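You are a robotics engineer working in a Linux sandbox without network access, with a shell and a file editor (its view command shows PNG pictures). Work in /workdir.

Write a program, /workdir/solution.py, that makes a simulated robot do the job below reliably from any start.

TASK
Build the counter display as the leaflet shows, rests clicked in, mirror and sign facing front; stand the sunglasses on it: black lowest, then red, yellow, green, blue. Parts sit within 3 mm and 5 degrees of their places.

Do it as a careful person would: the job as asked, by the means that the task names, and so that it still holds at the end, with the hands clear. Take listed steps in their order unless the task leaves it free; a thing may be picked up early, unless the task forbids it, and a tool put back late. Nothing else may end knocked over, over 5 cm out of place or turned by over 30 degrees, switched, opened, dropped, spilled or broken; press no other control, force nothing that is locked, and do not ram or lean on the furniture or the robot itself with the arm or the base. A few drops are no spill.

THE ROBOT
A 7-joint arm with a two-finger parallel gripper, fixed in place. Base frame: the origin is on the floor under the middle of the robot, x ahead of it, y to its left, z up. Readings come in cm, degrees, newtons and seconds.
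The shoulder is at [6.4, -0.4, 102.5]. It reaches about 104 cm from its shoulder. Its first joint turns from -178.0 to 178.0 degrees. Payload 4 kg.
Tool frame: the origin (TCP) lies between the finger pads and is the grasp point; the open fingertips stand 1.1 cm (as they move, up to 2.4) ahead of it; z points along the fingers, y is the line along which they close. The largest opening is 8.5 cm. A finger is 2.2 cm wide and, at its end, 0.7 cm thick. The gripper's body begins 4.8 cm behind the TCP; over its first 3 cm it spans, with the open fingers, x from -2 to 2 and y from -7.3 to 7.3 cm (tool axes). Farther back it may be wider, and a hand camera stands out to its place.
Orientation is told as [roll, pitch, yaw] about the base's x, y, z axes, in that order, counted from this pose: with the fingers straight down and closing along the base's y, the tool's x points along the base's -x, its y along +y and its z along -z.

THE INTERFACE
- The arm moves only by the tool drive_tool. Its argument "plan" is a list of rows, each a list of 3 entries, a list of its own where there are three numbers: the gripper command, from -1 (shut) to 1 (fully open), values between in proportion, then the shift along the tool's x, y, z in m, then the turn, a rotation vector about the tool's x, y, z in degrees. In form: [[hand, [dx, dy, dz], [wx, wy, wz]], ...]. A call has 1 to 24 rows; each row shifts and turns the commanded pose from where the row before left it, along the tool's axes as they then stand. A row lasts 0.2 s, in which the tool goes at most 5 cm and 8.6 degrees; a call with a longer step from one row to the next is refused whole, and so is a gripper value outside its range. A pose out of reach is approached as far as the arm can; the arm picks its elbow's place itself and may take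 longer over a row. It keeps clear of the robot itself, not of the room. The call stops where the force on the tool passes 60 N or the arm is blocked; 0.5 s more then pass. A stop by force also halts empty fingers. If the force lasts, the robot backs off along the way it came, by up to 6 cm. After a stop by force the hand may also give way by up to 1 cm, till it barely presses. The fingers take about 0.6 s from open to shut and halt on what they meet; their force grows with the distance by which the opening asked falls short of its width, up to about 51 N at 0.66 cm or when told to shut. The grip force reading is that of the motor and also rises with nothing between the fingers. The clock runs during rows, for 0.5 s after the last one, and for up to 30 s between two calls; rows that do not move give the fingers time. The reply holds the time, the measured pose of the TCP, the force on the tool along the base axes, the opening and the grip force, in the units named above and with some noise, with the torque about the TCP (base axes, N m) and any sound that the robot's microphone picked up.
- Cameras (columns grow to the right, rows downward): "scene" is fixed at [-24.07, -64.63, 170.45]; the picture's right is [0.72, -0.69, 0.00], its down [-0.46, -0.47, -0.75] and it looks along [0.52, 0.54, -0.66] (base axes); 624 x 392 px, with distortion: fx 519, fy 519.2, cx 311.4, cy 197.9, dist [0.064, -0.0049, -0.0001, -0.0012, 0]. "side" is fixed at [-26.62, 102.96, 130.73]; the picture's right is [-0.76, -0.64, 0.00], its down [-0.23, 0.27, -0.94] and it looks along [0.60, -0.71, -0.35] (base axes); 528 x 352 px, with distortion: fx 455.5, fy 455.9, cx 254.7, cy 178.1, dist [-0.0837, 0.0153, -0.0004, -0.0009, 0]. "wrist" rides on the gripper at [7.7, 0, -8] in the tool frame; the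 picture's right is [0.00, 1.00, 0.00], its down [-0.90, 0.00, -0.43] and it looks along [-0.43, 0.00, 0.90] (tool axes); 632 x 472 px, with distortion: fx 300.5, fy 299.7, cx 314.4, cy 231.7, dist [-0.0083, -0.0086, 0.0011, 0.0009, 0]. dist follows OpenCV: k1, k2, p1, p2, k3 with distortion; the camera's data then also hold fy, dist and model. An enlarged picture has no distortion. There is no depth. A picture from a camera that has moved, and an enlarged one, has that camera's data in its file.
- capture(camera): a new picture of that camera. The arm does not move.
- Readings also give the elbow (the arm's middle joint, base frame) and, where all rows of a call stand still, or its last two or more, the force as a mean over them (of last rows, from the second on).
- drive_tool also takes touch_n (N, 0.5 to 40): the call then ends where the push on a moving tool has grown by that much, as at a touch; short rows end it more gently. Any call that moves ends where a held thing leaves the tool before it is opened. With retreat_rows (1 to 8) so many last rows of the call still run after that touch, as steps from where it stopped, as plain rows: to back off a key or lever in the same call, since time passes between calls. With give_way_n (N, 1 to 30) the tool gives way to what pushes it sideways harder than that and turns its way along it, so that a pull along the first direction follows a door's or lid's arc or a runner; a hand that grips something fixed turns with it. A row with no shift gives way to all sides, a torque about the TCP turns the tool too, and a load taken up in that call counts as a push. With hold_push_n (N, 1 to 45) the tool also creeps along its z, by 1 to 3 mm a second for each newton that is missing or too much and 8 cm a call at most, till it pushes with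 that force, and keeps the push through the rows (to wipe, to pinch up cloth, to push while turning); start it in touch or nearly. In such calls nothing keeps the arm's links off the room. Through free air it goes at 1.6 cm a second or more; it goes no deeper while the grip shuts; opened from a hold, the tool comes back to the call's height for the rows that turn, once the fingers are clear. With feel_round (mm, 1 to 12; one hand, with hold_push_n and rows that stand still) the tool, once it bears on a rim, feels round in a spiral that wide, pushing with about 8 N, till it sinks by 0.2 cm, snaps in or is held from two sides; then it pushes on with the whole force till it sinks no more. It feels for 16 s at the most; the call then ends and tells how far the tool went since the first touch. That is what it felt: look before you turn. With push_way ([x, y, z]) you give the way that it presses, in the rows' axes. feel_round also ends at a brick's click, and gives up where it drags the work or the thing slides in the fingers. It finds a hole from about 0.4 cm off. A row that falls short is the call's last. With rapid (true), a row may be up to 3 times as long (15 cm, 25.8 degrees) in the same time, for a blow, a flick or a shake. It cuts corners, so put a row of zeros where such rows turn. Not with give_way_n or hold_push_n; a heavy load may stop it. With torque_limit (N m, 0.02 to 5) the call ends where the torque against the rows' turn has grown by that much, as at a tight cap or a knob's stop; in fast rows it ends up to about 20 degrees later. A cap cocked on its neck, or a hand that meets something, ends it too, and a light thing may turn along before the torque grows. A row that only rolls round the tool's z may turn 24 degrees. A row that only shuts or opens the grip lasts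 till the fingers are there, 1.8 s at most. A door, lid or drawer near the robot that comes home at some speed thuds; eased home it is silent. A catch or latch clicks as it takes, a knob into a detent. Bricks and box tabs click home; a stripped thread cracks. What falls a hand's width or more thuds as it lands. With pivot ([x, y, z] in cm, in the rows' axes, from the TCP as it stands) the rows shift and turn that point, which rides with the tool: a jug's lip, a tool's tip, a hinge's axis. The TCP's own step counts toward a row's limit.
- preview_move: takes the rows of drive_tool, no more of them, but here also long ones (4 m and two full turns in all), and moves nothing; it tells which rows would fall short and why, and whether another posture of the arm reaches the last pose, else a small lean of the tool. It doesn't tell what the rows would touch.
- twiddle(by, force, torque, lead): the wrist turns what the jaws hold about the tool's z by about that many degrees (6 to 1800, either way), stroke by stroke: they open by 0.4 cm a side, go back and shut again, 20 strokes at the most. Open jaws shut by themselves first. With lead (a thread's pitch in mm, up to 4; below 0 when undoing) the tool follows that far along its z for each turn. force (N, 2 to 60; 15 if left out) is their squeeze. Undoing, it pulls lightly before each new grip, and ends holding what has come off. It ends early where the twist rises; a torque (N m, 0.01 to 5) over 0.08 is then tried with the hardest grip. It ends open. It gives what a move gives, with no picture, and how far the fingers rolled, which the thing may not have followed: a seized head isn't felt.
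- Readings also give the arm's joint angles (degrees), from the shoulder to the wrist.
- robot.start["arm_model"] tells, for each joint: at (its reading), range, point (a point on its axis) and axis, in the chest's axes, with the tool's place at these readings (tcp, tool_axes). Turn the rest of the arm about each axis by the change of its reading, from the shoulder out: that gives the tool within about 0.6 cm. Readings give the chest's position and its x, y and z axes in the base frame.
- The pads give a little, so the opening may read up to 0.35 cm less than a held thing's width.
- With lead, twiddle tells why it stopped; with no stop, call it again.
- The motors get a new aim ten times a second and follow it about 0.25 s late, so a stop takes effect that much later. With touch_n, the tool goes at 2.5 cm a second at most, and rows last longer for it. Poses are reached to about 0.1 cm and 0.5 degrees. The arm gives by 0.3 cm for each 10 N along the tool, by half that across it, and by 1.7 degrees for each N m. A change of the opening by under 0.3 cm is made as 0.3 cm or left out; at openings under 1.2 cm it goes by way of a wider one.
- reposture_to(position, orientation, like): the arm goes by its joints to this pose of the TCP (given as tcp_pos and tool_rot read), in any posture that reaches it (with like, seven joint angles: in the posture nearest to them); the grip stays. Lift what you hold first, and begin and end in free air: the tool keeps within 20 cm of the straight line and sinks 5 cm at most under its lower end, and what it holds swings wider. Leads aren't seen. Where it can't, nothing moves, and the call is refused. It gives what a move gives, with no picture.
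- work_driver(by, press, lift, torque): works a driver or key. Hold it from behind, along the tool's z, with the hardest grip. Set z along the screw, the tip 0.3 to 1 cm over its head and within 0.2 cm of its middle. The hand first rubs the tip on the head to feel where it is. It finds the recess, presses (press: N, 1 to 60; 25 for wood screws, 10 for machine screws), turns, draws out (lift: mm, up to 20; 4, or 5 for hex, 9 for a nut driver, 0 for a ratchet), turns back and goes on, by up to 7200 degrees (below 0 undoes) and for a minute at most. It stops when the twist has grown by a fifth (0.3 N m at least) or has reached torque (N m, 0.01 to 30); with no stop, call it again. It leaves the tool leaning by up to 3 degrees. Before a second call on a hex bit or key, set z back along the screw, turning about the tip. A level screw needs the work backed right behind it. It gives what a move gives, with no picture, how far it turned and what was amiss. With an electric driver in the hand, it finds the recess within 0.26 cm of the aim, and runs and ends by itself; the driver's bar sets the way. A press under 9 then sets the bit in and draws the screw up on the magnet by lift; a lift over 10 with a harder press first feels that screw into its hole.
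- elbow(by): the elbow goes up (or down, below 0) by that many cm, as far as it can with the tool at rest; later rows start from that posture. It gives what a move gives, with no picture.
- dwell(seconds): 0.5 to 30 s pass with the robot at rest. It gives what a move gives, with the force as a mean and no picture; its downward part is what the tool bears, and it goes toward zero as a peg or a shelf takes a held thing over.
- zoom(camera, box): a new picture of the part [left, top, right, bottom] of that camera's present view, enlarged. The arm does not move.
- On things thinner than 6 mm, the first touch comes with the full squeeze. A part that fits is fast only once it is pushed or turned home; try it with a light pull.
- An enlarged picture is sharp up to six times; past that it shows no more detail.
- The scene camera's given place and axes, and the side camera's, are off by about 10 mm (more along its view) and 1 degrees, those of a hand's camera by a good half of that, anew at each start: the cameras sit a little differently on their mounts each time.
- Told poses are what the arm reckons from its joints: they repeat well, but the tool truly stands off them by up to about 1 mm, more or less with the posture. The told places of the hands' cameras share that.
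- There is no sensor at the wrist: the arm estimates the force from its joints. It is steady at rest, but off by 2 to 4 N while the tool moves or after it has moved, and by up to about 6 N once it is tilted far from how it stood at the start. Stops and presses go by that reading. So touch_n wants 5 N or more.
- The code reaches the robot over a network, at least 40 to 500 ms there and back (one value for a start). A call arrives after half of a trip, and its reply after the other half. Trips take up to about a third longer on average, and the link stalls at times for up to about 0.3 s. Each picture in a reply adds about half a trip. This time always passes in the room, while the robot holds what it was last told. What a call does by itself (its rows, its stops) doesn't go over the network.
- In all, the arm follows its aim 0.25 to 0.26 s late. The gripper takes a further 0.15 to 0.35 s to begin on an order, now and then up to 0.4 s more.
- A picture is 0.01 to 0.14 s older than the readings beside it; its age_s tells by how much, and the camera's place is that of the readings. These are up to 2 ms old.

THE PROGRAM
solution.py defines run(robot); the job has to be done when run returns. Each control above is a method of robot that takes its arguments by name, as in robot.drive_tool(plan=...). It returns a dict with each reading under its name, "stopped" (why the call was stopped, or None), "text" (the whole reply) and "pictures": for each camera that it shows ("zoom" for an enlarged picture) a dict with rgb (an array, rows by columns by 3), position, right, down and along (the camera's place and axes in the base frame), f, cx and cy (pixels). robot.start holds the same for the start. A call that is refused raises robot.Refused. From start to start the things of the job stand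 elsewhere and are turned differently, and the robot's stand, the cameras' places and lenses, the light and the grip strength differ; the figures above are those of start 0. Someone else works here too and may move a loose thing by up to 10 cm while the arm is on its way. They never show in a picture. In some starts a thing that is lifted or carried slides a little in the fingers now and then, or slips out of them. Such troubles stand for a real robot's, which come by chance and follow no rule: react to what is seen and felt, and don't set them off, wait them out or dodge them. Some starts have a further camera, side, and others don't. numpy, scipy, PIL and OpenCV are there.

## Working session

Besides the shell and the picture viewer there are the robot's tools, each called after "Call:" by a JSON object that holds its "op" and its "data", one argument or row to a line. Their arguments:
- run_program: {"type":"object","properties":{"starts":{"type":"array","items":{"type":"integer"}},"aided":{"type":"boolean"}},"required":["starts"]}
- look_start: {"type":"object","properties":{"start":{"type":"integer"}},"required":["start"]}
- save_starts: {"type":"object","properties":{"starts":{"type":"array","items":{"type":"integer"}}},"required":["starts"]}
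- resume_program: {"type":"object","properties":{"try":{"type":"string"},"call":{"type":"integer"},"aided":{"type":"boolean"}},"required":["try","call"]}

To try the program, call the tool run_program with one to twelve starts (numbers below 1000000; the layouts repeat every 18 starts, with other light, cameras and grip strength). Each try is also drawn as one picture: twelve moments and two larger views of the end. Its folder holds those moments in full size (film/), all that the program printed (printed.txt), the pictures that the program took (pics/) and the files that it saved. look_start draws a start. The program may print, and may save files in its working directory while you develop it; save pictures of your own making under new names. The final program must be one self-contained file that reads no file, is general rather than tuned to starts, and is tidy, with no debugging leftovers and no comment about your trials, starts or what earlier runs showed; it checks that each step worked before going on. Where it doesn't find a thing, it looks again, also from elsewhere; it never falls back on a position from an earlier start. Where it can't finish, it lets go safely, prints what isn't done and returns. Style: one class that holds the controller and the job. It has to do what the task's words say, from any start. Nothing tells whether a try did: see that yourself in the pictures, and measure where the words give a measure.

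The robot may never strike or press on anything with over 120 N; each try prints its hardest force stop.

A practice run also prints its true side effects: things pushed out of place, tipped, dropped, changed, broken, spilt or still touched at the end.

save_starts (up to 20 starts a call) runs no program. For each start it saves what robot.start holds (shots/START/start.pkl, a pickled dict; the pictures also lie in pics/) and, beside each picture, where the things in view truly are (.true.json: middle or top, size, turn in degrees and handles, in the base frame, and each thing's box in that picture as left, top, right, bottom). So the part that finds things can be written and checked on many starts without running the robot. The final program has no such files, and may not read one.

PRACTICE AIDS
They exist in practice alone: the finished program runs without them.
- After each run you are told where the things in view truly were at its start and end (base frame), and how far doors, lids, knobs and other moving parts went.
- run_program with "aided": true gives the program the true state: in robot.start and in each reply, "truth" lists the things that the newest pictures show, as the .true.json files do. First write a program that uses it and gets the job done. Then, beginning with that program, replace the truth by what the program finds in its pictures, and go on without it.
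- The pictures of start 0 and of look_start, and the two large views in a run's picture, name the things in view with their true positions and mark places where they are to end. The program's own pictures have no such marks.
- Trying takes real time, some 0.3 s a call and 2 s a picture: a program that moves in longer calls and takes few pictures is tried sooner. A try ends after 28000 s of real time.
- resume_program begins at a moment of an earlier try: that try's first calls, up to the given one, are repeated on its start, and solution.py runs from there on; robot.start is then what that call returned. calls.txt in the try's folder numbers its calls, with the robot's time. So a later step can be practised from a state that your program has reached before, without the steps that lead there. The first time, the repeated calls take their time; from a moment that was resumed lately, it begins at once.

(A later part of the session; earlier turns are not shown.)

```bash
cd /workdir && cat src/c_vis.py
```

```text
# ---------------------------------------------------------------------------- vision

CELL = 0.25
CORNERS = np.array(list(itertools.product((-1, 1), (-1, 1), (-1, 1), [1])))
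INNER = np.array(list(itertools.product((-0.6, 0, 0.6), repeat=3)))
RIMS = np.linspace(*box_edges(-1, 1, -1, 1, -1, 1).swapaxes(0, 1), 9).reshape(-1, 3)


def camera_pose(picture):
    axes = np.array([picture["right"], picture["down"], picture["along"]]).T
    pose = shift(*picture["position"])
    pose[:3, :3] = Rotation.from_matrix(axes).as_matrix()
    return pose


def make_view(picture, camera, robot):
    """A pinhole picture, ready for measuring, with the boxes of the robot that may be in it."""
    told = camera_pose(picture)
    return Record(rgb=picture["rgb"], told=told, pose=told @ camera.mount, f=picture["f"],
                  robot=robot, camera=camera,
                  smooth=cv2.GaussianBlur(picture["rgb"].astype(np.float32), (0, 0), 0.8),
                  centre=np.array([picture["cx"], picture["cy"]]))


def tones(rgb):
    """Brightness, redness and yellowness as logarithms. Shadows hardly change the last two, and
    highlights on wood hardly change the redness."""
    red, green, blue = np.moveaxis(np.log(rgb + 6), -1, 0)
    return np.stack([(red + green + blue) / 3, red - 1.5 * green + 0.5 * blue, green - blue], -1)


def likeness(rgb, tint, wood):
    """How well colours match a tint, from 0 to 1."""
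    relative = tones(rgb) - wood
    inside = [np.minimum(relative - span[0::2], span[1::2] - relative) / (0.3, 0.04, 0.1) for span in tint]
    return np.clip(np.min(inside, -1).max(0) + 0.5, 0, 1)


def project(view, points):
    """Pixels and depths of points."""
    local = (points - view.pose[:3, 3]) @ view.pose[:3, :3]
    depth = np.maximum(local[..., 2], 0.1)
    return local[..., :2] / depth[..., None] * view.f + view.centre, depth


def in_picture(view, pixels, border=3):
    size = np.array(view.rgb.shape[1::-1])
    return ((pixels > border) & (pixels < size - 1 - border)).all(-1)


def sample(image, pixels):
    return cv2.remap(image, pixels.astype(np.float32), None, cv2.INTER_LINEAR,
                     borderMode=cv2.BORDER_REPLICATE)


def visible(view, points, solids):
    pixels, depth = project(view, points)
    seen = in_picture(view, pixels) & (depth > 3)
    seen[seen] = ~hidden(view.pose[:3, 3], points[seen], np.concatenate([solids, view.robot]))
    return seen


def edge_samples(view, shape, pose, solids, spacing=6):
    """Points on the visible edges of a shape, in its frame, with their edges' directions."""
    ends, depth = project(view, apply(pose, shape.edges))
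    length = np.linalg.norm(ends[:, 1] - ends[:, 0], axis=1)
    counts = np.where((length > 5) & (depth > 1).any(1), np.clip(length / spacing, 1, 250), 0)
    counts = counts.astype(int)
    edge = np.repeat(np.arange(len(counts)), counts)
    share = (np.arange(len(edge)) - np.repeat(np.cumsum(counts) - counts, counts) + 0.5)
    way = shape.edges[edge, 1] - shape.edges[edge, 0]
    points = shape.edges[edge, 0] + way * (share / counts[edge])[:, None]
    seen = visible(view, apply(pose, points), solids)
    return points[seen], way[seen] / np.linalg.norm(way[seen], axis=1, keepdims=True)


def edge_candidates(view, shape, pose, solids, reach):
    """For points on a shape's edges, the picture's edges within reach that border on its tint."""
    points, ways = edge_samples(view, shape, pose, solids)
    if not len(points):
        return None
    pixels, depth = project(view, apply(pose, points))
    along = project(view, apply(pose, points + 0.01 * ways))[0] - pixels
    along /= np.maximum(np.linalg.norm(along, axis=1, keepdims=True), 1e-9)
    across = along[:, ::-1] * (-1, 1)
    span = int(np.clip(reach * view.f / np.median(depth), 3, 70)) + 3
    steps = np.arange(-span, span + 1)
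    line = pixels[:, None] + steps[:, None] * across[:, None]
    profile = sum(sample(view.smooth, line + offset * along[:, None])
                  for offset in (-2.4, -1.2, 0, 1.2, 2.4)) / 5
    slope = np.linalg.norm(profile[:, 3:-1] - profile[:, 1:-3], axis=2) / 2
    before, here, after = slope[:, :-2], slope[:, 1:-1], slope[:, 2:]
    contrast = (here - 2 * np.percentile(slope, 30)) / (profile[:, 3:-3].mean(2) + 25)
    peak = (here > before) & (here >= after) & (contrast > 0.008)
    offsets = steps[3:-3] + 0.5 * (before - after) / np.minimum(before - 2 * here + after, -1e-9)
    strength = np.where(peak, np.clip(contrast / 0.08, 0.05, 1) ** 0.7, 0)
    if view.camera.wood is not None:
        match = likeness(profile, shape.tint, view.camera.wood)
        left, right = np.maximum(match[:, :-6], match[:, 1:-5]), np.maximum(match[:, 5:-1], match[:, 6:])
        eye, aside = view.pose[:3, 3], across @ view.pose[:3, :2].T * (2 * depth / view.f)[:, None]
        body = [hidden(eye, 2 * (apply(pose, points) + way) - eye, pose @ shape.solids, 0)[:, None]
                for way in (-aside, aside)]
        outline = np.where(body[0], left * (1 - 0.75 * right), right * (1 - 0.75 * left))
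        strength *= 0.04 + 0.96 * np.where(body[0] == body[1], np.maximum(left, right), outline)
    return Record(view=view, points=points, pixels=pixels, across=across, strength=strength,
                  offsets=np.where(peak, offsets, 0), scale=depth / view.f)


def edge_pull(found, pose, blur):
    """Normal equations for a small move of the shape (first six) and of the camera (last six),
    and for each edge point how well an edge of the picture bears it out."""
    view = found.view
    world = apply(pose, found.points)
    pixels, depth = project(view, world)
    miss = found.offsets - ((pixels - found.pixels) * found.across).sum(1)[:, None]
    sigma = np.maximum(blur / found.scale, 0.9)[:, None]
    share = found.strength * np.exp(-0.5 * (miss / sigma) ** 2)
    share /= share.sum(1, keepdims=True) + 0.12
    weight = share.sum(1)
    normal = np.c_[found.across, -((pixels - view.centre) * found.across).sum(1) / view.f]
    own = normal @ view.pose[:3, :3].T @ pose[:3, :3]
    local = (world - view.pose[:3, 3]) @ view.pose[:3, :3]
    slopes = np.c_[own, np.cross(found.points, own), -normal, -np.cross(local, normal)]
    trust = 0.15 / (0.05 ** 2 + found.scale ** 2 + blur ** 2)
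    pull = (share * miss).sum(1) * depth / view.f
    return slopes.T @ (slopes * (weight * trust)[:, None]), slopes.T @ (pull * trust), weight


def twist(vector):
    return shift(*vector[:3]) @ spin(vector[3:])


def untwist(pose):
    return np.r_[pose[:3, 3], rotation_vector(pose)]


def stiffness(play, frame=np.eye(4)):
    """The information matrix of a guess that may be off by so many cm and degrees, along and
    about the axes of a frame that is given in the guess's own."""
    back = inverse(frame)
    change = np.kron(np.eye(2), back[:3, :3])
    change[:3, 3:] = np.cross(back[:3, 3], back[:3, :3].T).T
    return change.T @ np.diag(1 / np.r_[play[:3], np.radians(play[3:])] ** 2) @ change


def level_stiffness(play, shape, pose):
    """The same, with the play counted along level axes through the middle of the shape."""
    middle = apply(pose, shape.edges.reshape(-1, 3)).mean(0)
    return stiffness(play, inverse(pose) @ shift(*middle))


def gather(views, shapes, pose, solids, reach):
    solids = np.concatenate([solids] + [pose @ shape.solids for shape in shapes])
    found = [edge_candidates(view, shape, pose, solids, reach) for view in views for shape in shapes]
    return [item for item in found if item]


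def fit(views, shapes, guess, prior, solids, reach=0.4):
    """The pose near the guess at which the shapes' edges lie on those of the pictures, with the
    share of visible edge that was found and the number of visible edge points."""
    pose = guess
    for distance in (reach, min(reach, max(reach / 2.5, 0.2)), 0.1):
        found = gather(views, shapes, pose, solids, distance)
        if not found:
            return Record(pose=guess, support=0.0, count=0)
        for blur in np.geomspace(distance / 2, distance / 5, 6):
            pulls = [edge_pull(item, pose, blur) for item in found]
            information = prior + sum(pull[0][:6, :6] for pull in pulls)
            push = sum(pull[1][:6] for pull in pulls) - prior @ untwist(inverse(guess) @ pose)
            pose = pose @ twist(np.linalg.solve(information, push))
    weights = np.concatenate([pull[2] for pull in pulls])
    return Record(pose=pose, support=weights.mean(), count=len(weights))


def calibrate(views, shapes, guess, solids, mount, reaches, rise):
    """Finds the camera's true seat on the hand, and the pose of level shapes whose height is
    known to within rise, from several views."""
    pose, pulls = guess, []
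    prior = np.diag(1 / np.r_[5, 5, rise, np.radians([0.01, 0.01, 5]), [0.4] * 3, np.radians([0.6] * 3)] ** 2)
    for distance in reaches:
        for view in views:
            view.pose = view.told @ mount
        found = gather(views, shapes, pose, solids, distance)
        for blur in np.geomspace(distance / 2, distance / 5, 6):
            pulls = [edge_pull(item, pose, blur) for item in found]
            offset = np.r_[untwist(inverse(guess) @ pose), untwist(mount)]
            step = np.linalg.solve(prior + sum(pull[0] for pull in pulls),
                                   sum(pull[1] for pull in pulls) - prior @ offset)
            pose, mount = pose @ twist(step[:6]), mount @ twist(step[6:])
            for view in views:
                view.pose = view.told @ mount
    return pose, mount, np.concatenate([pull[2] for pull in pulls] + [[0]]).mean()


def on_plane(view, pixels, height):
    """Where the rays through these pixels meet the level plane at this height."""
    rays = np.c_[(pixels - view.centre) / view.f, np.ones(len(pixels))] @ view.pose[:3, :3].T
    eye = view.pose[:3, 3]
    return eye + rays * ((height - eye[2]) / np.minimum(rays[:, 2], -0.05))[:, None]


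def base_guesses(view):
    """Poses of the dark, colourless rectangles in a view that have the base's proportions."""
    bright, _, yellow = np.moveaxis(tones(cv2.GaussianBlur(view.smooth, (0, 0), 1.5)), -1, 0)
    eye, guesses = view.pose[:3, 3], []
    for darker, paler in itertools.product((0.35, 0.6, 0.85), (0.12, 0.25)):
        mask = (bright < np.percentile(bright, 70) - darker) & (yellow < np.percentile(yellow, 90) - paler)
        mask = cv2.morphologyEx(mask.astype(np.uint8), cv2.MORPH_OPEN, np.ones((5, 5), np.uint8))
        for contour in cv2.findContours(mask, cv2.RETR_EXTERNAL, cv2.CHAIN_APPROX_NONE)[0]:
            pixels = contour[:, 0].astype(float)
            if cv2.contourArea(contour) < 3000 or not in_picture(view, pixels).all():
                continue
            flat = on_plane(view, pixels, eye[2] - 50)[:, :2].astype(np.float32)
            middle, size, angle = cv2.minAreaRect(flat)
            if not 1.35 < max(size) / min(size) < 1.75 or cv2.contourArea(flat) < 0.8 * np.prod(size):
                continue
            angle = (angle + (90 if size[0] < size[1] else 0) + 90) % 180 - 90
            centre = eye + (np.r_[middle, eye[2] - 50] - eye) * np.sqrt(29 * 19 / np.prod(size))
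            guesses.append(shift(*centre) @ turn("z", angle))
    return guesses


def plan_view(views, frame, height, tint, solids):
    """A map of how well the level plane at this height in the frame matches the tint, leaving out
    what the solids hide or cover. Gives the map, the weights and the place of each cell."""
    cells = np.stack(np.meshgrid(np.arange(-26, 22, CELL), np.arange(-52, 52, CELL), [height],
                                 indexing="ij"), -1)[:, :, 0]
    total, weight = np.zeros((2,) + cells.shape[:2], np.float32)
    for view in views:
        pixels, depth = project(view, apply(frame, cells))
        free = np.ones(view.rgb.shape[:2], np.float32)
        for corners in np.concatenate([solids, view.robot])[:, :3] @ CORNERS.T:
            outline, distance = project(view, corners.T)
            if distance.min() > 1:
                cv2.fillConvexPoly(free, cv2.convexHull(outline.round().astype(np.int32)), 0)
        seen = sample(free, pixels) * in_picture(view, pixels) * (view.f / depth) ** 2
        total += seen * likeness(sample(view.smooth, pixels), tint, view.camera.wood)
        weight += seen
    return total / np.maximum(weight, 1e-6), weight > 0, cells


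def flat_guesses(views, frame, shape, stances, solids, limit):
    """Poses at which a part that lies on the frame's floor would fill a patch of its tint."""
    peaks = []
    for stance in stances:
        corners = (stance @ shape.solids)[:, :3] @ CORNERS.T
        match, seen, cells = plan_view(views, frame, 0.55 * corners[:, 2].max(), shape.tint, solids)
        match = np.where(seen, match, 0.25).astype(np.float32)
        radius = np.linalg.norm(corners[:, :2], axis=1).max()
        half = int(radius / CELL) + 4
        best, angles = np.zeros_like(match), np.zeros_like(match)
        for angle in np.linspace(0, 360, 4 * int(2.5 * radius + 2), endpoint=False):
            inside = np.zeros((2 * half + 1,) * 2, np.uint8)
            for box in turn("z", angle)[:2, :3] @ corners:
                outline = (16 * (box.T[:, ::-1] / CELL + half)).astype(np.int32)
                cv2.fillConvexPoly(inside, cv2.convexHull(outline), 1, shift=4)
            ring = cv2.dilate(inside, np.ones((5, 5), np.uint8)) - inside
            score = cv2.filter2D(match, -1, inside / inside.sum() - 0.6 * ring / ring.sum())
            angles[score > best] = angle
            best = np.maximum(best, score)
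        top = (best == cv2.dilate(best, np.ones((9, 9), np.uint8))) & (best > 0.3)
        peaks += [(best[cell], frame @ shift(*cells[cell][:2], 0) @ turn("z", angles[cell]), stance)
                  for cell in zip(*np.nonzero(top))]
    peaks.sort(key=lambda peak: -peak[0])
    return [[spot @ turn("z", flip) @ stance for flip in (0, 180)] for _, spot, stance in peaks[:limit]]


def colours_at(view, points):
    return sample(view.smooth, project(view, points)[0][None])[0] if len(points) else np.zeros((0, 3))


def tint_at(view, points, tint):
    return likeness(colours_at(view, points), tint, view.camera.wood)


def agreement(view, pans, things, solids_without):
    """For each small turn of the camera, how well the things show their tints where they should."""
    scores = np.zeros(len(pans))
    for thing in things:
        points = np.concatenate([apply(thing.pose @ box, RIMS) for box in grown(thing.shape.solids, -0.3)])
        points = points[visible(view, points, solids_without(thing))]
        if len(points) > 20:
            local = apply(inverse(view.pose), points)
            turned = apply(view.pose, (local @ np.array(pans)[:, :3, :3]).reshape(-1, 3))
            pixels = project(view, turned)[0].reshape(len(pans), -1, 2)
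            scores += likeness(sample(view.smooth, pixels), thing.shape.tint, view.camera.wood).mean(1)
    return scores


def laid_down(shape, pose, solids, ceiling):
    """The pose in which a shape comes to lie on those of the solids that stay under the ceiling."""
    points = np.concatenate([apply(pose @ box, RIMS) for box in grown(shape.solids, -0.1)])
    middle = points.mean(0)
    starts = np.c_[points[:, :2], np.full(len(points), ceiling)]
    depths = 10 * first_hit(starts, starts - (0, 0, 10), solids, 0)
    borne = (depths > 0) & (depths < 10)
    result = linprog([1, 0, 0], -np.c_[np.ones(len(points)), (points - middle)[:, :2]][borne],
                     (points[:, 2] - 0.1 - ceiling + depths)[borne], bounds=[(-3, 3), (-0.6, 0.6), (-0.6, 0.6)])
    rise, along_x, along_y = result.x if result.success else (0, 0, 0)
    return shift(0, 0, rise) @ about(middle, spin(np.arctan([along_y, -along_x, 0]))) @ pose


def filling(views, shape, pose, solids):
    """How well the pictures show the shape's tint where its body would be."""
    points = np.concatenate([apply(pose @ box, INNER) for box in shape.solids])
    bulk = np.repeat(np.abs(np.linalg.det(shape.solids)), len(INNER))
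    total = weight = 0.0
    for view in views:
        seen = visible(view, points, solids)
        total += tint_at(view, points[seen], shape.tint) @ bulk[seen]
        weight += bulk[seen].sum()
    return total / max(weight, 1e-9)
```

```bash
cd /workdir && cat src/d_ctl.py; cat devhook.py
```

```text
# ---------------------------------------------------------------------------- the job


class DisplayBuilder:
    """Drives the arm, keeps track of the parts by sight, and builds the display."""

    def __init__(self, robot):
        self.robot = robot
        self.heard = ""
        self.read(robot.start)
        self.opening = self.width
        self.arm = robot.start["arm_model"]
        self.chest = shift(*robot.start["chest position"])
        self.chest[:3, :3] = np.array(robot.start["chest axes"]).T
        points = apply(self.chest, self.arm["point"])
        self.shoulder = np.r_[points[0, :2], points[1, 2]]
        self.upper_arm = np.linalg.norm(points[3] - points[1])
        self.forearm = np.linalg.norm(points[5] - points[3])
        self.hand_length = np.linalg.norm(apply(self.chest, self.arm["tcp"]) - points[5])
        self.cameras = {name: Record(name=name, told=camera_pose(picture), mount=np.eye(4), wood=None,
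                                     f=picture["f"], centre=np.array([picture["cx"], picture["cy"]]),
                                     size=np.array(picture["rgb"].shape[1::-1]))
                        for name, picture in robot.start["pictures"].items()}
        self.wrist = self.cameras.pop("wrist")
        self.wrist_seat = inverse(self.tool) @ self.wrist.told
        self.tray, self.base = Record(shape=TRAY, pose=None), Record(shape=BASE, pose=None)
        self.room = np.zeros((0, 4, 4))
        self.parts = []
        for name, number in PLACES:
            colour = GLASSES_ORDER[number] if name == "glasses" else None
            shape = Record(**vars(KINDS[name].shape))
            shape.tint = TINTS.get(colour, shape.tint)
            self.parts.append(Record(name=name, colour=colour, kind=KINDS[name], shape=shape,
                                     pose=None, place=None, clicked=False, failed=[]))
        self.held = None
        self.built = {}

    # ------------------------------------------------------------------------ the arm

    def read(self, reply):
        """Takes over the readings of a reply. Out of contact, the tool is where it is aimed."""
        self.tool = shift(*reply["tcp_pos"])
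        self.tool[:3, :3] = Rotation.from_euler("xyz", reply["tool_rot"], degrees=True).as_matrix()
        self.aim = self.tool = self.tool @ DOWN
        self.width = reply["width"]
        self.force = np.array(reply["force"])
        self.joints = np.array(reply["joint angles"])
        self.elbow = np.array(reply["elbow"])
        self.stopped = reply.get("stopped")
        lines = reply.get("text", "").splitlines()
        self.fell_short = any(line.startswith("out of reach") for line in lines)
        self.heard += " ".join(line for line in lines if line.startswith("heard"))

    def posture(self, poses):
        """For tool poses, with the elbow up: the room left before the arm's limits (negative
        where it can't get there), the wrist's bend and the last joint's angle."""
        poses = np.array(poses)
        way = poses[:, :3, 2]
        span = poses[:, :3, 3] - self.hand_length * way - self.shoulder
        length = np.linalg.norm(span, axis=1, keepdims=True)
        ahead = span / length
        up = (0, 0, 1) - ahead * ahead[:, 2:]
        up /= np.linalg.norm(up, axis=1, keepdims=True)
        near = (length ** 2 + self.upper_arm ** 2 - self.forearm ** 2) / (2 * length)
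        elbow = near * ahead + np.sqrt(np.maximum(self.upper_arm ** 2 - near ** 2, 0)) * up
        forward = (elbow * span)[:, :2].sum(1) / np.linalg.norm(span[:, :2], axis=1)
        forearm = span - elbow
        forearm /= np.linalg.norm(forearm, axis=1, keepdims=True)
        bend = np.degrees(np.arccos(np.clip((forearm * way).sum(1), -1, 1)))
        roll = np.degrees(np.arctan2((forearm * poses[:, :3, 1]).sum(1),
                                     (forearm * poses[:, :3, 0]).sum(1)))
        room = np.min([self.upper_arm + self.forearm - 0.7 - length[:, 0], length[:, 0] - 27,
                       (112 - bend) / 2, (bend - 12) / 2, forward - 3], axis=0)
        return room, bend, roll

    def eased(self, pose):
        """The pose, leaned about the TCP just enough to be in reach."""
        if self.posture([pose])[0][0] >= 0:
            return pose
        out = pose[:3, 3] - self.shoulder
        axis = np.cross(out, (0, 0, 1)) / np.linalg.norm(out[:2])
        angles = np.radians(sorted(np.arange(-40, 60, 0.5), key=abs))
        poses = np.tile(pose, (len(angles), 1, 1))
        poses[:, :3, :3] = Rotation.from_rotvec(angles[:, None] * axis).as_matrix() @ pose[:3, :3]
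        return poses[np.argmax(np.minimum(self.posture(poses)[0], 0))]

    def run_rows(self, poses, **guards):
        """Leads the tool through the poses, one row each. Tells whether it went all the way."""
        grip = float(np.clip(self.opening / 4.25 - 1, -1, 1))
        poses = list(poses) + [poses[-1]]
        for first in range(0, len(poses), 24):
            batch = poses[first:first + 24]
            steps = [inverse(a) @ b for a, b in zip([self.aim] + batch, batch)]
            plan = [[grip, (step[:3, 3] / 100).tolist(), np.degrees(rotation_vector(step)).tolist()]
                    for step in steps]
            self.read(self.robot.drive_tool(plan=plan, **guards))
            if self.stopped or self.fell_short:
                return False
            if first + 24 < len(poses):
                self.aim = batch[-1]
        return True

    def follow(self, path, pace=4.0, **guards):
        """Goes along a path of poses at this pace (cm a row), starting and ending gently."""
        path = [self.aim] + list(path)
        costs = [max(distance, angle / 1.8) for distance, angle in map(difference, path, path[1:])]
        marks = np.r_[0, np.cumsum(costs)]
        stops, done = [], 0.0
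        while done < marks[-1] - 1e-6 or not stops:
            done = min(marks[-1], done + min(pace, 1.2 + done, 0.8 + (marks[-1] - done) / 2))
            stops.append(done)
        poses = []
        for stop in stops:
            index = int(np.clip(np.searchsorted(marks, stop) - 1, 0, len(costs) - 1))
            share = (stop - marks[index]) / costs[index] if costs[index] > 1e-9 else 1.0
            start, end = path[index], path[index + 1]
            pose = start @ spin(rotation_vector(inverse(start) @ end) * share)
            pose[:3, 3] = start[:3, 3] + (end[:3, 3] - start[:3, 3]) * share
            poses.append(pose)
        return self.run_rows(poses, **guards)

    def settle(self, pose):
        """Takes out what is left between the tool and a pose that it has been sent to."""
        for _ in range(2):
            distance, angle = difference(self.tool, pose)
            if distance < 0.07 and angle < 0.3:
                break
            self.follow([pose], pace=1.0)

    def set_opening(self, opening):
        aim, self.opening = self.aim, opening
        if self.run_rows([aim]):
            self.aim = aim

    def joints_for(self, pose):
        """Joint angles that put the tool at this pose with the elbow up."""
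        span = pose[:3, 3] - self.hand_length * pose[:3, 2] - self.shoulder
        _, bend, roll = self.posture([pose])
        length, a, b = np.linalg.norm(span), self.upper_arm, self.forearm
        lift = np.arccos(span[2] / length) - np.arccos((a * a + length ** 2 - b * b) / (2 * a * length))
        fold = np.pi - np.arccos((a * a + b * b - length ** 2) / (2 * a * b))
        return np.array([np.degrees(np.arctan2(span[1], span[0])), np.degrees(lift), 0,
                         np.degrees(fold), 0, bend[0], np.clip(roll[0], -170, 170)])

    def straighten(self, pose):
        """Goes to an upright pose in free air with the elbow up and the wrist unwound."""
        angles = Rotation.from_matrix((pose @ DOWN)[:3, :3]).as_euler("xyz", degrees=True)
        try:
            self.read(self.robot.reposture_to(position=pose[:3, 3].tolist(), orientation=angles.tolist(),
                                              like=self.joints_for(pose).tolist()))
        except self.robot.Refused:
            self.travel(pose)

    def raise_elbow(self):
        """The elbow sags to one side as the hand turns; this brings it back up."""
        sag = self.shoulder[2] + self.upper_arm * np.cos(np.radians(self.joints_for(self.tool)[1])) - self.elbow[2]
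        if sag > 2.5:
            self.read(self.robot.elbow(by=float(sag)))

    def lift(self, height, **guards):
        return self.follow([self.eased(shift(0, 0, height) @ self.aim)], **guards)

    def unload(self, free):
        """Backs off until the tool bears no more than it did in free air."""
        for _ in range(4):
            load = self.force[2] - free[2]
            if load < 3.5:
                break
            self.lift((load - 1) / 24, pace=0.5)

    # ------------------------------------------------------------------------ the room

    def pose_of(self, thing):
        """A thing's pose is kept in the tool's frame while it is held."""
        return self.tool @ thing.pose if thing is self.held else thing.pose

    def put(self, thing, pose):
        thing.pose = inverse(self.tool) @ pose if thing is self.held else pose

    def things(self, *without):
        """All things whose place is known, but for some."""
        return [thing for thing in [self.tray, self.base] + self.parts
                if thing.pose is not None and all(thing is not other for other in without)]

    def solids(self, *without):
        return np.concatenate([self.room] + [self.pose_of(thing) @ thing.shape.solids
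                                             for thing in self.things(*without)])

    def gaps(self, poses, limit=2.0):
        """How far the hand, and what it holds, would be from everything else at these poses."""
        body = hand_boxes(max(self.width, self.opening))
        if self.held:
            body = np.concatenate([body, self.held.pose @ self.held.shape.solids])
        return clearance(np.array(poses)[:, None] @ body, self.solids(self.held), limit)

    def route(self, goal, height, back):
        """A path to the goal: up to a height, drawn back toward the robot, across, and down."""
        corners = [self.aim]
        for pose in (self.aim, goal):
            if height or back:
                corners.append(shift(-back, 0, max(height - pose[2, 3], 0)) @ pose)
        corners.append(goal)
        best = None
        for extra in (0, 1, -1):
            path = []
            for index, (start, end) in enumerate(zip(corners, corners[1:])):
                turns = extra if index == len(corners) // 2 - 1 else 0
                distance, angle = difference(start, end)
                count = int(max(distance / 1.5, (angle + 360 * abs(turns)) / 5)) + 1
                path += glide(start, end, np.arange(1, count + 1) / count, turns)
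            path = [self.eased(pose) for pose in path[:-1]] + [goal]
            roll = np.unwrap(np.r_[self.joints[6], self.posture([self.aim] + path)[2]], period=360)[1:]
            strain = np.abs(np.diff(roll)).sum() + 3 * max(abs(roll[-1]) - 165, 0)
            strain += 1000 * (np.abs(roll[1:]).max() > max(200, abs(roll[0]) + 5))
            if best is None or strain < best[0]:
                best = strain, path
            if strain < 120:
                break
        return best[1]

    def travel(self, goal):
        """Goes to the goal by the shortest of some routes that keeps clear of the room."""
        ends = self.gaps([self.aim, goal])
        floor = (goal if self.tray.pose is None else self.tray.pose)[2, 3]
        low = max(self.aim[2, 3], goal[2, 3])
        choices = [(0, 0)] + sorted(((max(low, floor + 10) + rise, back) for rise in (0, 4, 9, 15, 22, 30)
                                     for back in (0, 6, 14)), key=lambda choice: choice[0] + 0.7 * choice[1])
        best = None
        for height, back in choices:
            path = self.route(goal, height, back)
            points = np.array(path)[:, :3, 3]
            wanted = np.minimum(ends[0] + 0.15 * np.linalg.norm(points - self.aim[:3, 3], axis=1),
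                                ends[1] + 0.15 * np.linalg.norm(points - goal[:3, 3], axis=1))
            spare = (self.gaps(path) - np.minimum(wanted - 0.15, 1.8)).min()
            spare = min(spare, self.posture(path)[0].min() + 0.5)
            if best is None or spare > best[0]:
                best = spare, path
            if spare >= 0:
                break
        arrived = self.follow(best[1])
        if arrived and ends[1] > 1:
            self.raise_elbow()
        if arrived and max(np.divide(difference(self.tool, goal), (0.3, 1.0))) > 1:
            arrived = self.follow([goal])
        return arrived

    # ------------------------------------------------------------------------ looking

    def look(self, points=None, margin=1.0, camera=None):
        """A picture, from the hand's camera if no other is named, enlarged to these points."""
        camera = camera or self.wrist
        body = self.tool @ grown(hand_boxes(self.width), 0.15)
        if camera is self.wrist:
            place, body = self.tool @ self.wrist_seat, body[:13]
        else:
            joints = [self.shoulder - (0, 0, 30), self.shoulder, self.elbow,
                      apply(self.tool, (0, 0, -self.hand_length))]
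            place = camera.told
            body = np.concatenate([body] + [beam(*ends, 5.5) for ends in zip(joints, joints[1:])])
        size = camera.size
        low, extent = np.zeros(2), size.astype(float)
        if points is not None:
            pixels, depth = project(Record(pose=place @ camera.mount, **vars(camera)), np.reshape(points, (-1, 3)))
            border = (margin * camera.f / depth)[:, None]
            first = np.clip((pixels - border).min(0), 0, size)
            last = np.clip((pixels + border).max(0), 0, size)
            extent = size * np.clip(((last - first) / size).max(), 0.18, 1)
            low = np.clip((first + last - extent) / 2, 0, size - extent)
        box = np.r_[low, low + extent].round().astype(int).tolist()
        return make_view(self.robot.zoom(camera=camera.name, box=box)["pictures"]["zoom"], camera, body)



import pickle, time, traceback
np.set_printoptions(precision=2,suppress=True,linewidth=170)
def P6(T): return '[%.2f %.2f %.2f | %.1f %.1f %.1f]'%(*T[:3,3],*Rotation.from_matrix(T[:3,:3]).as_euler('xyz',degrees=True))
LOG=open('log.txt','w')
def log(*a): print(*a,file=LOG,flush=True)
_fit=fit; LAST=[]
def fit(*a,**k):
    r=_fit(*a,**k); LAST.append(r); del LAST[:-9]; return r
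class Spy:
    def __init__(s,robot): s.r=robot; s.truth=robot.start.get('truth') or []; s.n=0
    def __getattr__(s,k):
        f=getattr(s.r,k)
        if k in('start','Refused'): return f
        def g(**a):
            s.n+=1; r=f(**a)
            if k=='zoom' and a['camera']=='wrist': s.truth=r.get('truth') or []
            return r
        return g
class Dev(DisplayBuilder):
    n=0; notes=[]
    def __init__(s,robot): super().__init__(Spy(robot))
    def rel(s,T): return P6(inverse(s.tray.pose)@T)
    def note(s,*a): Dev.notes.append(' '.join(map(str,a))+' t%.0f'%s.last['t'])
    def tr(s,p):
        if p.pose is None: return ''
        e=p.shape.edges.reshape(-1,3); c=apply(s.pose_of(p),(e.min(0)+e.max(0))/2)
        T=[t for t in s.robot.truth if p.name in t['name'] and (p.colour or '') in t['name']]
        if not T: return ''
        t=min(T,key=lambda t:np.linalg.norm(t['centre']-c))
        if p.name=='rest' and np.linalg.norm(t['centre']-c)>2: return ''
        return 'TRUE%s y%.0f t%d'%((t['centre']-c).round(2),t['yaw'],t['tilt'])
    def state(s): return dict(tray=s.tray.pose,base=s.base.pose,room=s.room,opening=s.opening,tool=s.tool,width=s.width,cams={c.name:(c.mount,c.wood) for c in [s.wrist,*s.cameras.values()]},
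        parts=[(p.name,p.colour,None if p.pose is None else s.pose_of(p),p.place,p is s.held) for p in s.parts],clicked=[p.clicked for p in s.parts])
    def look(s,*a,**k):
        v=super().look(*a,**k); w=v.camera is s.wrist; Dev.n+=w
        pickle.dump(dict(rgb=v.rgb,told=v.told,f=v.f,centre=v.centre,robot=v.robot,name=v.camera.name,truth=s.robot.truth,call=s.robot.n,**s.state()),open('v%03d%s.pkl'%(Dev.n,'' if w else v.camera.name),'wb'))
        if w: log('   v%d t%.0f c%d'%(Dev.n,s.last['t'],s.robot.n),'q',s.joints.round().astype(int),'w',s.width)
        return v
    def read(s,r):
        super().read(r); s.last=r
        if (r.get('stopped') and 'as was asked' not in r['stopped']) or s.fell_short or 'heard' in r.get('text',''): log('   ! t%.1f'%r['t'],r['tcp_pos'],r['force'],'w',r['width'],[l[:75] for l in r['text'].split('\n') if l.startswith(('stopp','out','heard','fel'))])
        if 'left the tool' in (r.get('stopped') or '') and getattr(s,'held',None): s.note('SLIP',s.held.name)
        if 'thud' in r.get('text',''): s.note('thud')
    def set_up_camera(s,c):
        r=super().set_up_camera(c); log('camera',c.name,r,'%.2f %d'%(LAST[-1].support,LAST[-1].count),P6(c.mount),c.wood); return r
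    def steadied(s,v,play,*a):
        p=v.pose; r=super().steadied(v,play,*a)
        if play[0]<.5: log('   far',v.camera.name,'%.2f %d'%(r.support,r.count),(inverse(p)@v.pose)[:3,3])
        return r
    def survey(s):
        r=super().survey(); log('tray',P6(s.tray.pose),'base',s.rel(s.base.pose),'mount',P6(s.wrist.mount),'wood',s.wrist.wood,r); return r
    def take_stock(s,views):
        super().take_stock(views)
        for p in s.parts:
            if p.place is None: log('  stock',p.name,p.colour or '',None if p.pose is None else s.rel(p.pose))
    def choose(s,place):
        t=time.time(); m=super().choose(place); pickle.dump(dict(call=s.robot.n,**s.state()),open('s_%.0f.pkl'%s.last['t'],'wb'))
        if m: log('MOVE t%.0f c%d'%(s.last['t'],s.robot.n),*place,'from',s.rel(m.part.pose),'grip',m.grip.width,m.grip.contact,'dir',m.grip.pose[:3,2],'cam',m.grip.pose[:3,0].round(),'tilts',m.pick_tilt,m.place_tilt,'cost %.1f'%m.cost,'' if m.place else 'stage '+s.rel(m.stage))
        else: log('NO MOVE',place); s.note('nomove',*place)
        return m
    def recognise(s,views,part,pose,reach=.5):
        r=super().recognise(views,part,pose,reach)
        F=sorted(LAST[-1-(part.name=='shelf'):],key=lambda f:-f.support)
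        if len(views)<4: log('   seen',r,*['%.2f'%f.support for f in F],F[0].count,P6(inverse(pose)@F[0].pose),s.tr(part))
        return r
    def pick(s,m):
        r=super().pick(m); log('   picked',r,'w',s.width,'F',s.force)
        if not r: s.note('nopick',m.part.name)
        return r
    def track_held(s,v):
        a=s.held.pose; r=super().track_held(v); log('   held',r,'%.2f %.2f %d'%(LAST[-2].support,LAST[-1].support,LAST[-1].count),P6(inverse(a)@s.held.pose),'slid',P6(inverse(s.tool@a)@LAST[-1].pose),s.tr(s.held)); return r
    def track_display(s,v,hosts,without):
        a=s.base.pose; r=super().track_display(v,hosts,without); f=LAST[-1-len(hosts)*r]
        log('   disp',r,'%.2f %d'%(f.support,f.count),P6(inverse(a)@s.base.pose),*[s.tr(h) for h in hosts]); return r
    def lower(s,m,*a):
        f=super().lower(m,*a); log('   lowered left %.2f'%s.height_left(m),'F',s.force-f,'lat',(s.tool-s.carry_pose(m,0))[:2,3])
        if s.height_left(m)>m.part.kind.caught: s.note('retry',m.part.name)
        return f
    def press(s,free,limit):
        z=s.tool[2,3]; r=super().press(free,limit); log('   press',r,'F',s.force-free,'dz %.2f'%(s.tool[2,3]-z))
        if not r: s.note('noclick')
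        return r
    def seated(s,place,views):
        LAST.clear(); r=super().seated(place,views); seat=s.seat(place); F=LAST[:-1] if r else LAST
        log('   seated',r,*['%.2f %d %s'%(f.support,f.count,P6(inverse(seat)@f.pose)) for f in F],s.tr(s.built[place]) if place in s.built else '')
        if not r: s.note('unseated',*place)
        return r
DisplayBuilder=Dev; _run=run
def run(robot):
    t=time.time()
    try: _run(robot)
    except Exception: log(traceback.format_exc()); print(traceback.format_exc()[-300:])
    print('notes',Dev.notes[:14],'real %.0f'%(time.time()-t))
```

```bash
cd /workdir && sed -n 1,290p src/e_job.py
```

```text
    def look_from(self, target, extent, distance, heading, lean=(0, 0)):
        """Takes the camera to a free place at this distance from a point, with about this lean of
        the tool, and pictures a box of this half size round the point."""
        sight = np.radians(7)
        spot = self.wrist_seat[:3, 3] + distance * np.array([-np.sin(sight), 0, np.cos(sight)])
        changes = sorted(itertools.product(range(-40, 41, 5), repeat=2), key=np.linalg.norm)
        poses = np.array([turn("x", lean[0] + a) @ turn("y", lean[1] + b) @ turn("z", heading) @ DOWN
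                          for a, b in changes])
        poses[:, :3, 3] = target - poses[:, :3, :3] @ spot
        merit = np.minimum(self.posture(poses)[0], 1) + self.gaps(poses, 3)
        self.travel(poses[np.argmax(merit.round(1))])
        return self.look(target + CORNERS[:, :3] * extent)

    def overview(self):
        """Pictures of the whole tray, each zone from two sides."""
        zones = (((-2, -31, 1), (19, 12, 2), 36, -270, (-8, 5)), ((0, 0, 2), (16, 12, 1), 40, -270, (-15, -10)),
                 ((-2, -31, 1), (19, 12, 2), 36, -180, (5, -22)), ((-2, 29, 1), (19, 13, 1), 36, -180, (0, -25)),
                 ((-3, 29, 1), (20, 13, 1), 36, -90, (8, 12)), ((0, 0, 2), (16, 12, 1), 40, -90, (15, -10)))
        return [self.look_from(apply(self.tray.pose, target), *rest) for target, *rest in zones]

    def outline(self, thing, pose):
        return (pose @ thing.shape.solids @ CORNERS.T)[:, :3].swapaxes(1, 2).reshape(-1, 3)

    def look_at(self, part, *poses, margin=1.5, camera=None):
        """A picture enlarged to the part at these poses."""
        return self.look(np.concatenate([self.outline(part, pose) for pose in poses]), margin, camera)

    def steadied(self, view, play, reach, *without):
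        """Corrects a fixed camera's pose by the things whose places are known. Gives the fit."""
        shapes = [moved(thing.shape, thing.pose) for thing in self.things(self.held, *without)]
        cover = np.concatenate([self.room] + [self.pose_of(thing) @ thing.shape.solids for thing in without])
        found = fit([view], shapes, np.eye(4), stiffness(play, view.pose), cover, reach)
        view.pose = inverse(found.pose) @ view.pose
        return found

    def far_views(self, part, *poses):
        """Pictures of a part from those fixed cameras that can make out its surroundings."""
        views = [self.look_at(part, *poses, margin=5, camera=camera) for camera in self.cameras.values()]
        fits = [self.steadied(view, (0.15, 0.15, 0.1, 0.01, 0.01, 0.05), 0.4, part) for view in views]
        return [view for view, found in zip(views, fits) if found.support > 0.3 and found.count > 100]

    # ------------------------------------------------------------------------ the survey

    def set_kit(self, base, tray):
        """Takes over the poses of the base and the tray, with the parts in their holders."""
        self.base.pose, self.tray.pose = levelled(base), levelled(tray)
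        self.room = self.tray.pose @ SURROUNDINGS
        for name, known in KINDS.items():
            for part, home in zip([part for part in self.parts if part.name == name], known.homes):
                part.pose = self.tray.pose @ home

    def find_base(self):
        """Looks for the base from high up, from one place after another. Gives the view."""
        height = self.shoulder[2] + 10
        self.lift(max(height + 4 - self.tool[2, 3], 0))
        self.straighten(shift(46, 10, height + 3) @ turn("z", -180) @ DOWN)
        for x, y in ((52, 10), (52, -12), (52, 32), (62, 10), (42, 20)):
            self.travel(self.eased(shift(x, y, height) @ turn("z", -180) @ turn("y", 20) @ DOWN))
            view = self.look()
            prior = stiffness([3, 3, 3, 0.3, 0.3, 5])
            fits = [fit([view], [BASE], guess @ inverse(BASE_SEAT), prior, self.room, 1.5)
                    for guess in base_guesses(view)]
            best = max(fits, key=lambda found: found.support, default=None)
            if best and best.support > 0.5:
                self.set_kit(best.pose, best.pose)
                return view
        return None

    def learn_colour(self, views):
        """Notes how the tray's wood looks to the camera of these views."""
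        grid = apply(self.tray.pose, list(itertools.product(range(-16, 16), range(-39, 40), [0])))
        colours = np.concatenate([colours_at(view, grid[visible(view, grid, self.solids())]) for view in views])
        views[0].camera.wood = np.median(tones(colours), axis=0) if len(colours) > 100 else None

    def align(self, views, things, reaches, rise):
        """Finds the true seat of the hand's camera together with the pose of the kit."""
        frame = self.base.pose
        shapes = [moved(thing.shape, inverse(frame) @ thing.pose) for thing in things]
        pose, self.wrist.mount, support = calibrate(views, shapes, frame, self.solids(*things),
                                                    self.wrist.mount, reaches, rise)
        self.set_kit(pose, pose @ inverse(frame) @ self.tray.pose)
        return support

    def feel_base(self):
        """Takes the kit's height from a light touch of the shut fingertips on the base."""
        self.opening = 0.0
        spot = self.base.pose @ BASE_SEAT @ shift(-4, 0, tip_ahead(0)) @ turn("z", -90) @ DOWN
        self.travel(shift(0, 0, 2.5) @ spot)
        for _ in range(4):
            height = self.tool[2, 3]
            self.follow([shift(0, 0, -2.5) @ spot], pace=0.4, touch_n=7)
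            if height - self.tool[2, 3] < 0.15:
                break
        rise = shift(0, 0, self.tool[2, 3] - spot[2, 3])
        self.set_kit(rise @ self.base.pose, rise @ self.tray.pose)
        self.lift(4)

    def set_up_camera(self, camera):
        """Finds a fixed camera's true pose. Tells whether the camera can be used."""
        view = self.look(self.outline(self.tray, self.tray.pose), 4, camera)
        self.learn_colour([view])
        if camera.wood is None:
            return False
        pans = [spin(np.radians([tilt, pan, 0])) for tilt, pan in itertools.product(np.arange(-3.5, 3.6, 0.35), repeat=2)]
        view.pose = view.told @ pans[np.argmax(agreement(view, pans, self.things(), self.solids))]
        for reach in (1.5, 0.7):
            found = self.steadied(view, (1, 1, 1.5, 0.5, 0.5, 1), reach)
            self.learn_colour([view])
        camera.mount = inverse(view.told) @ view.pose
        return found.support > 0.3 and camera.wood is not None

    def survey(self):
        """Finds the kit, learns its colour and the cameras' true poses, and finds the parts."""
        first = self.find_base()
        if first is None:
            return False
        views = self.overview() + [first]
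        self.learn_colour(views)
        self.align(views, [self.base], (1.6, 1.0, 0.6, 0.3), 3)
        self.feel_base()
        self.align(views, [self.base], (0.6, 0.3), 0.003)
        tray = fit(views, [TRAY], self.tray.pose, stiffness((1, 1, 0.01, 0.01, 0.01, 2)), self.solids(self.tray), 1.0)
        self.set_kit(self.base.pose, tray.pose)
        support = self.align(views, [self.base, self.tray], (0.3, 0.15, 0.1), 0.003)
        self.take_stock(views[:-1])
        self.lift(18)
        self.cameras = {name: camera for name, camera in self.cameras.items() if self.set_up_camera(camera)}
        return support > 0.4

    # ------------------------------------------------------------------------ keeping track

    def sighting(self, views, part, pose, play, reach=0.5):
        """Fits a part to the pictures near a pose; play counts along level axes."""
        return fit(views, [part.shape], pose, level_stiffness(play, part.shape, pose),
                   self.solids(part), reach)

    def recognise(self, views, part, pose, reach=0.5):
        """Takes the part to be near this pose if the pictures bear that out."""
        tilt = 1.5 if part.name in ("glasses", "mirror", "sign") else 0.5
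        guesses = [pose, pose @ turn("z", 180)] if part.name == "shelf" else [pose]
        found = max((self.sighting(views, part, guess, (0.4, 0.4, 0.08, 0.5, tilt, 3), reach)
                     for guess in guesses), key=lambda found: found.support)
        good = found.support > 0.36 and found.count >= 20
        if good:
            part.pose = found.pose
        return good

    def free_homes(self, part):
        others = [other.pose for other in self.parts
                  if other.name == part.name and other.pose is not None and other is not self.held]
        homes = [self.tray.pose @ home for home in part.kind.homes]
        return [home for home in homes if all(difference(home, pose)[0] > 1 for pose in others)]

    def lose(self, part):
        """Notes that it is no longer known where a part is."""
        self.built.pop(part.place, None)
        part.pose = part.place = None
        part.failed = []
        if part is self.held:
            self.held = None

    def take_stock(self, views):
        """Checks where the loose parts are, and searches the pictures for those that are not."""
        loose = [part for part in self.parts if part.place is None and part is not self.held]
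        for part in [part for part in loose
                     if part.pose is not None and not self.recognise(views, part, part.pose)]:
            self.lose(part)
        for part in loose:
            if part.pose is None:
                any(self.recognise(views, part, home) for home in self.free_homes(part))
        for name in KINDS:
            missing = [part for part in loose if part.name == name and part.pose is None]
            if missing:
                self.search(views, missing)

    def search(self, views, missing):
        """Looks for parts of one kind that lie somewhere on or by the tray."""
        part, solids = missing[0], self.solids()
        standing = self.solids(self.tray)[len(self.room):]
        finds = []
        for pair in flat_guesses(views, self.tray.pose, part.shape, part.kind.stances, standing, len(missing) + 7):
            fits = []
            for flat in pair:
                fits.append(self.sighting(views, part, flat, (0.6, 0.6, 0.08, 0.3, 0.3, 8), 0.6))
                leaning = laid_down(part.shape, flat, solids, self.tray.pose[2, 3] + 3)
                if max(np.divide(difference(flat, leaning), (0.3, 2))) > 1:
                    fits.append(self.sighting(views, part, leaning, (0.8, 0.8, 0.4, 6, 6, 8), 0.9))
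            found = max(fits, key=lambda found: found.support)
            found.filling = filling(views, part.shape, found.pose, standing)
            if found.support > 0.4 and found.filling > 0.7:
                finds.append(found)
        taken = np.zeros((0, 4, 4))
        for found in sorted(finds, key=lambda found: -found.support - found.filling):
            body = found.pose @ part.shape.solids
            if missing and clearance(body[None], taken)[0] > -0.4:
                missing.pop().pose = found.pose
                taken = np.concatenate([taken, body])

    def track_display(self, view, hosts, without):
        """Fits the base with all that stands on it to a picture, and then the hosts one by one."""
        members = [self.base] + [part for part in self.built.values() if part is not without]
        frame = self.base.pose
        shapes = [moved(member.shape, inverse(frame) @ member.pose) for member in members]
        for play, reach in ((0.25, 0.5), (1.5, 2.0)):
            found = fit([view], shapes, frame, stiffness((play, play, 0.06, 0.03, 0.03, 1.5 * play)),
                        self.solids(*members), reach)
            if found.support > 0.4 and found.count > 30:
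                break
        else:
            return False
        for member in members:
            member.pose = levelled(found.pose) @ inverse(frame) @ member.pose
        for host in hosts:
            found = fit([view], [host.shape], host.pose, stiffness(host.kind.slack), self.solids(host), 0.3)
            if found.support > 0.4:
                host.pose = found.pose
        return True

    def track_held(self, views):
        """Fits the held part to the pictures: it may have slid along the pads or turned between them."""
        part = self.held
        give = 3 if part.name == "glasses" else 1
        firm, slid = (fit(views, [part.shape], self.pose_of(part), stiffness(
            (slide, 0.06 * give, slide / 2, 0.7 * give, twisting, 0.7 * give), inverse(part.pose)),
            self.solids(part), reach) for slide, twisting, reach in ((0.07, 1, 0.3), (0.6, 5, 1.0)))
        found = slid if slid.support > firm.support + 0.04 else firm
        if found.support > 0.3:
            self.put(part, found.pose)
        return found.support > 0.3

    # ------------------------------------------------------------------------ planning

    def hosts(self, place):
        """The parts that carry the part of this place."""
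        name, number = place
        if name in ("rest", "glasses"):
            return [self.built["shelf", number]]
        return [self.built["side", side] for side in (0, 1)] if name in ("shelf", "mirror") else []

    def seat(self, place):
        """Where the part of this place belongs."""
        name, number = place
        if name == "side":
            return self.base.pose @ BASE_SEAT @ shift(0.9, (8.2, -8.2)[number], -1.1)
        if name == "sign":
            return self.base.pose @ BASE_SEAT @ shift(-13.4, 0, -1.1)
        if name in ("rest", "glasses"):
            return self.hosts(place)[0].pose @ shift(-0.1 if name == "rest" else -0.55, 0, 0.9)
        point = (12, 0, 15.2) if name == "mirror" else (STEP_RUN * number - 10.6, 0, STEP_RISE * number + 2.7)
        left, right = (apply(side.pose, point) for side in self.hosts(place))
        return shift(*(left + right) / 2) @ turn("z", np.degrees(np.arctan2(*(left - right)[:2] * (-1, 1))))

    def tool_for(self, part, grip, tilt, placing):
        """The tool's pose in the part's frame. A part that is set in tilts with the hand; one that
        is taken tilts as far as its holder lets it, and the pads make up the rest."""
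        if placing:
            return about((0, 0, part.kind.nose), turn("y", -tilt)) @ grip.pose
        play = min(tilt, part.kind.play)
        return turn("y", -play) @ about(grip.contact, turn("y", play - tilt)) @ grip.pose

    def righted(self, grip, tilt):
        """Where a tilted hand, with the grip loosened, has pushed the part upright."""
        return shift(0.2 * (tilt > 3)) @ about(grip.contact, turn("y", -tilt)) @ grip.pose

    def access(self, part, pose, tilts=(0,), placing=False):
        """For each grip of the part at this pose: what it costs to have the hand there
        (infinite where it can't be), and the tilt to use."""
        known, obstacles = part.kind, self.solids(part)
        choices = list(itertools.product(known.grips, tilts))
        tools = pose @ np.array([self.tool_for(part, *choice, placing) for choice in choices])
        last = pose @ np.array([self.righted(*choice) for choice in choices]) if placing else tools
        rise = known.entry + 0.5 if placing else known.lift
        poses = np.stack([tools, shift(0, 0, rise) @ tools, last, last @ shift(0, 0, -2)], 1)
        room, _, roll = (value.reshape(-1, 4) for value in self.posture(poses.reshape(-1, 4, 4)))
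        costs = (np.tile(np.subtract(tilts, tilts[0]), len(known.grips)) ** 2 / (30 if placing else 12)
                 + np.maximum(1 - room.min(1), 0) + np.maximum(np.abs(roll[:, 0]) - 160, 0) / 8)
        costs[room[:, :3].min(1) < 0] = np.inf
        widths = np.repeat([grip.width for grip in known.grips], len(tilts))
        for width in set(widths):
            chosen = (widths == width) & np.isfinite(costs)
            if chosen.any():
                bodies = poses[chosen].reshape(-1, 1, 4, 4) @ hand_boxes(width + (0.9 if placing else known.spread))
                fingers, rest = (clearance(body, obstacles, 0.8).reshape(-1, 4).min(1)
                                 for body in (bodies[:, :4], bodies[:, 4:]))
                costs[chosen] += np.where((fingers < 0.03) | (rest < 0.15), np.inf,
                                          15 * np.maximum(0.25 - fingers, 0) + 25 * (0.8 - rest) ** 2)
        costs = costs.reshape(len(known.grips), -1)
        return costs.min(1), np.array(tilts)[costs.argmin(1)]

    def stages(self, part):
```

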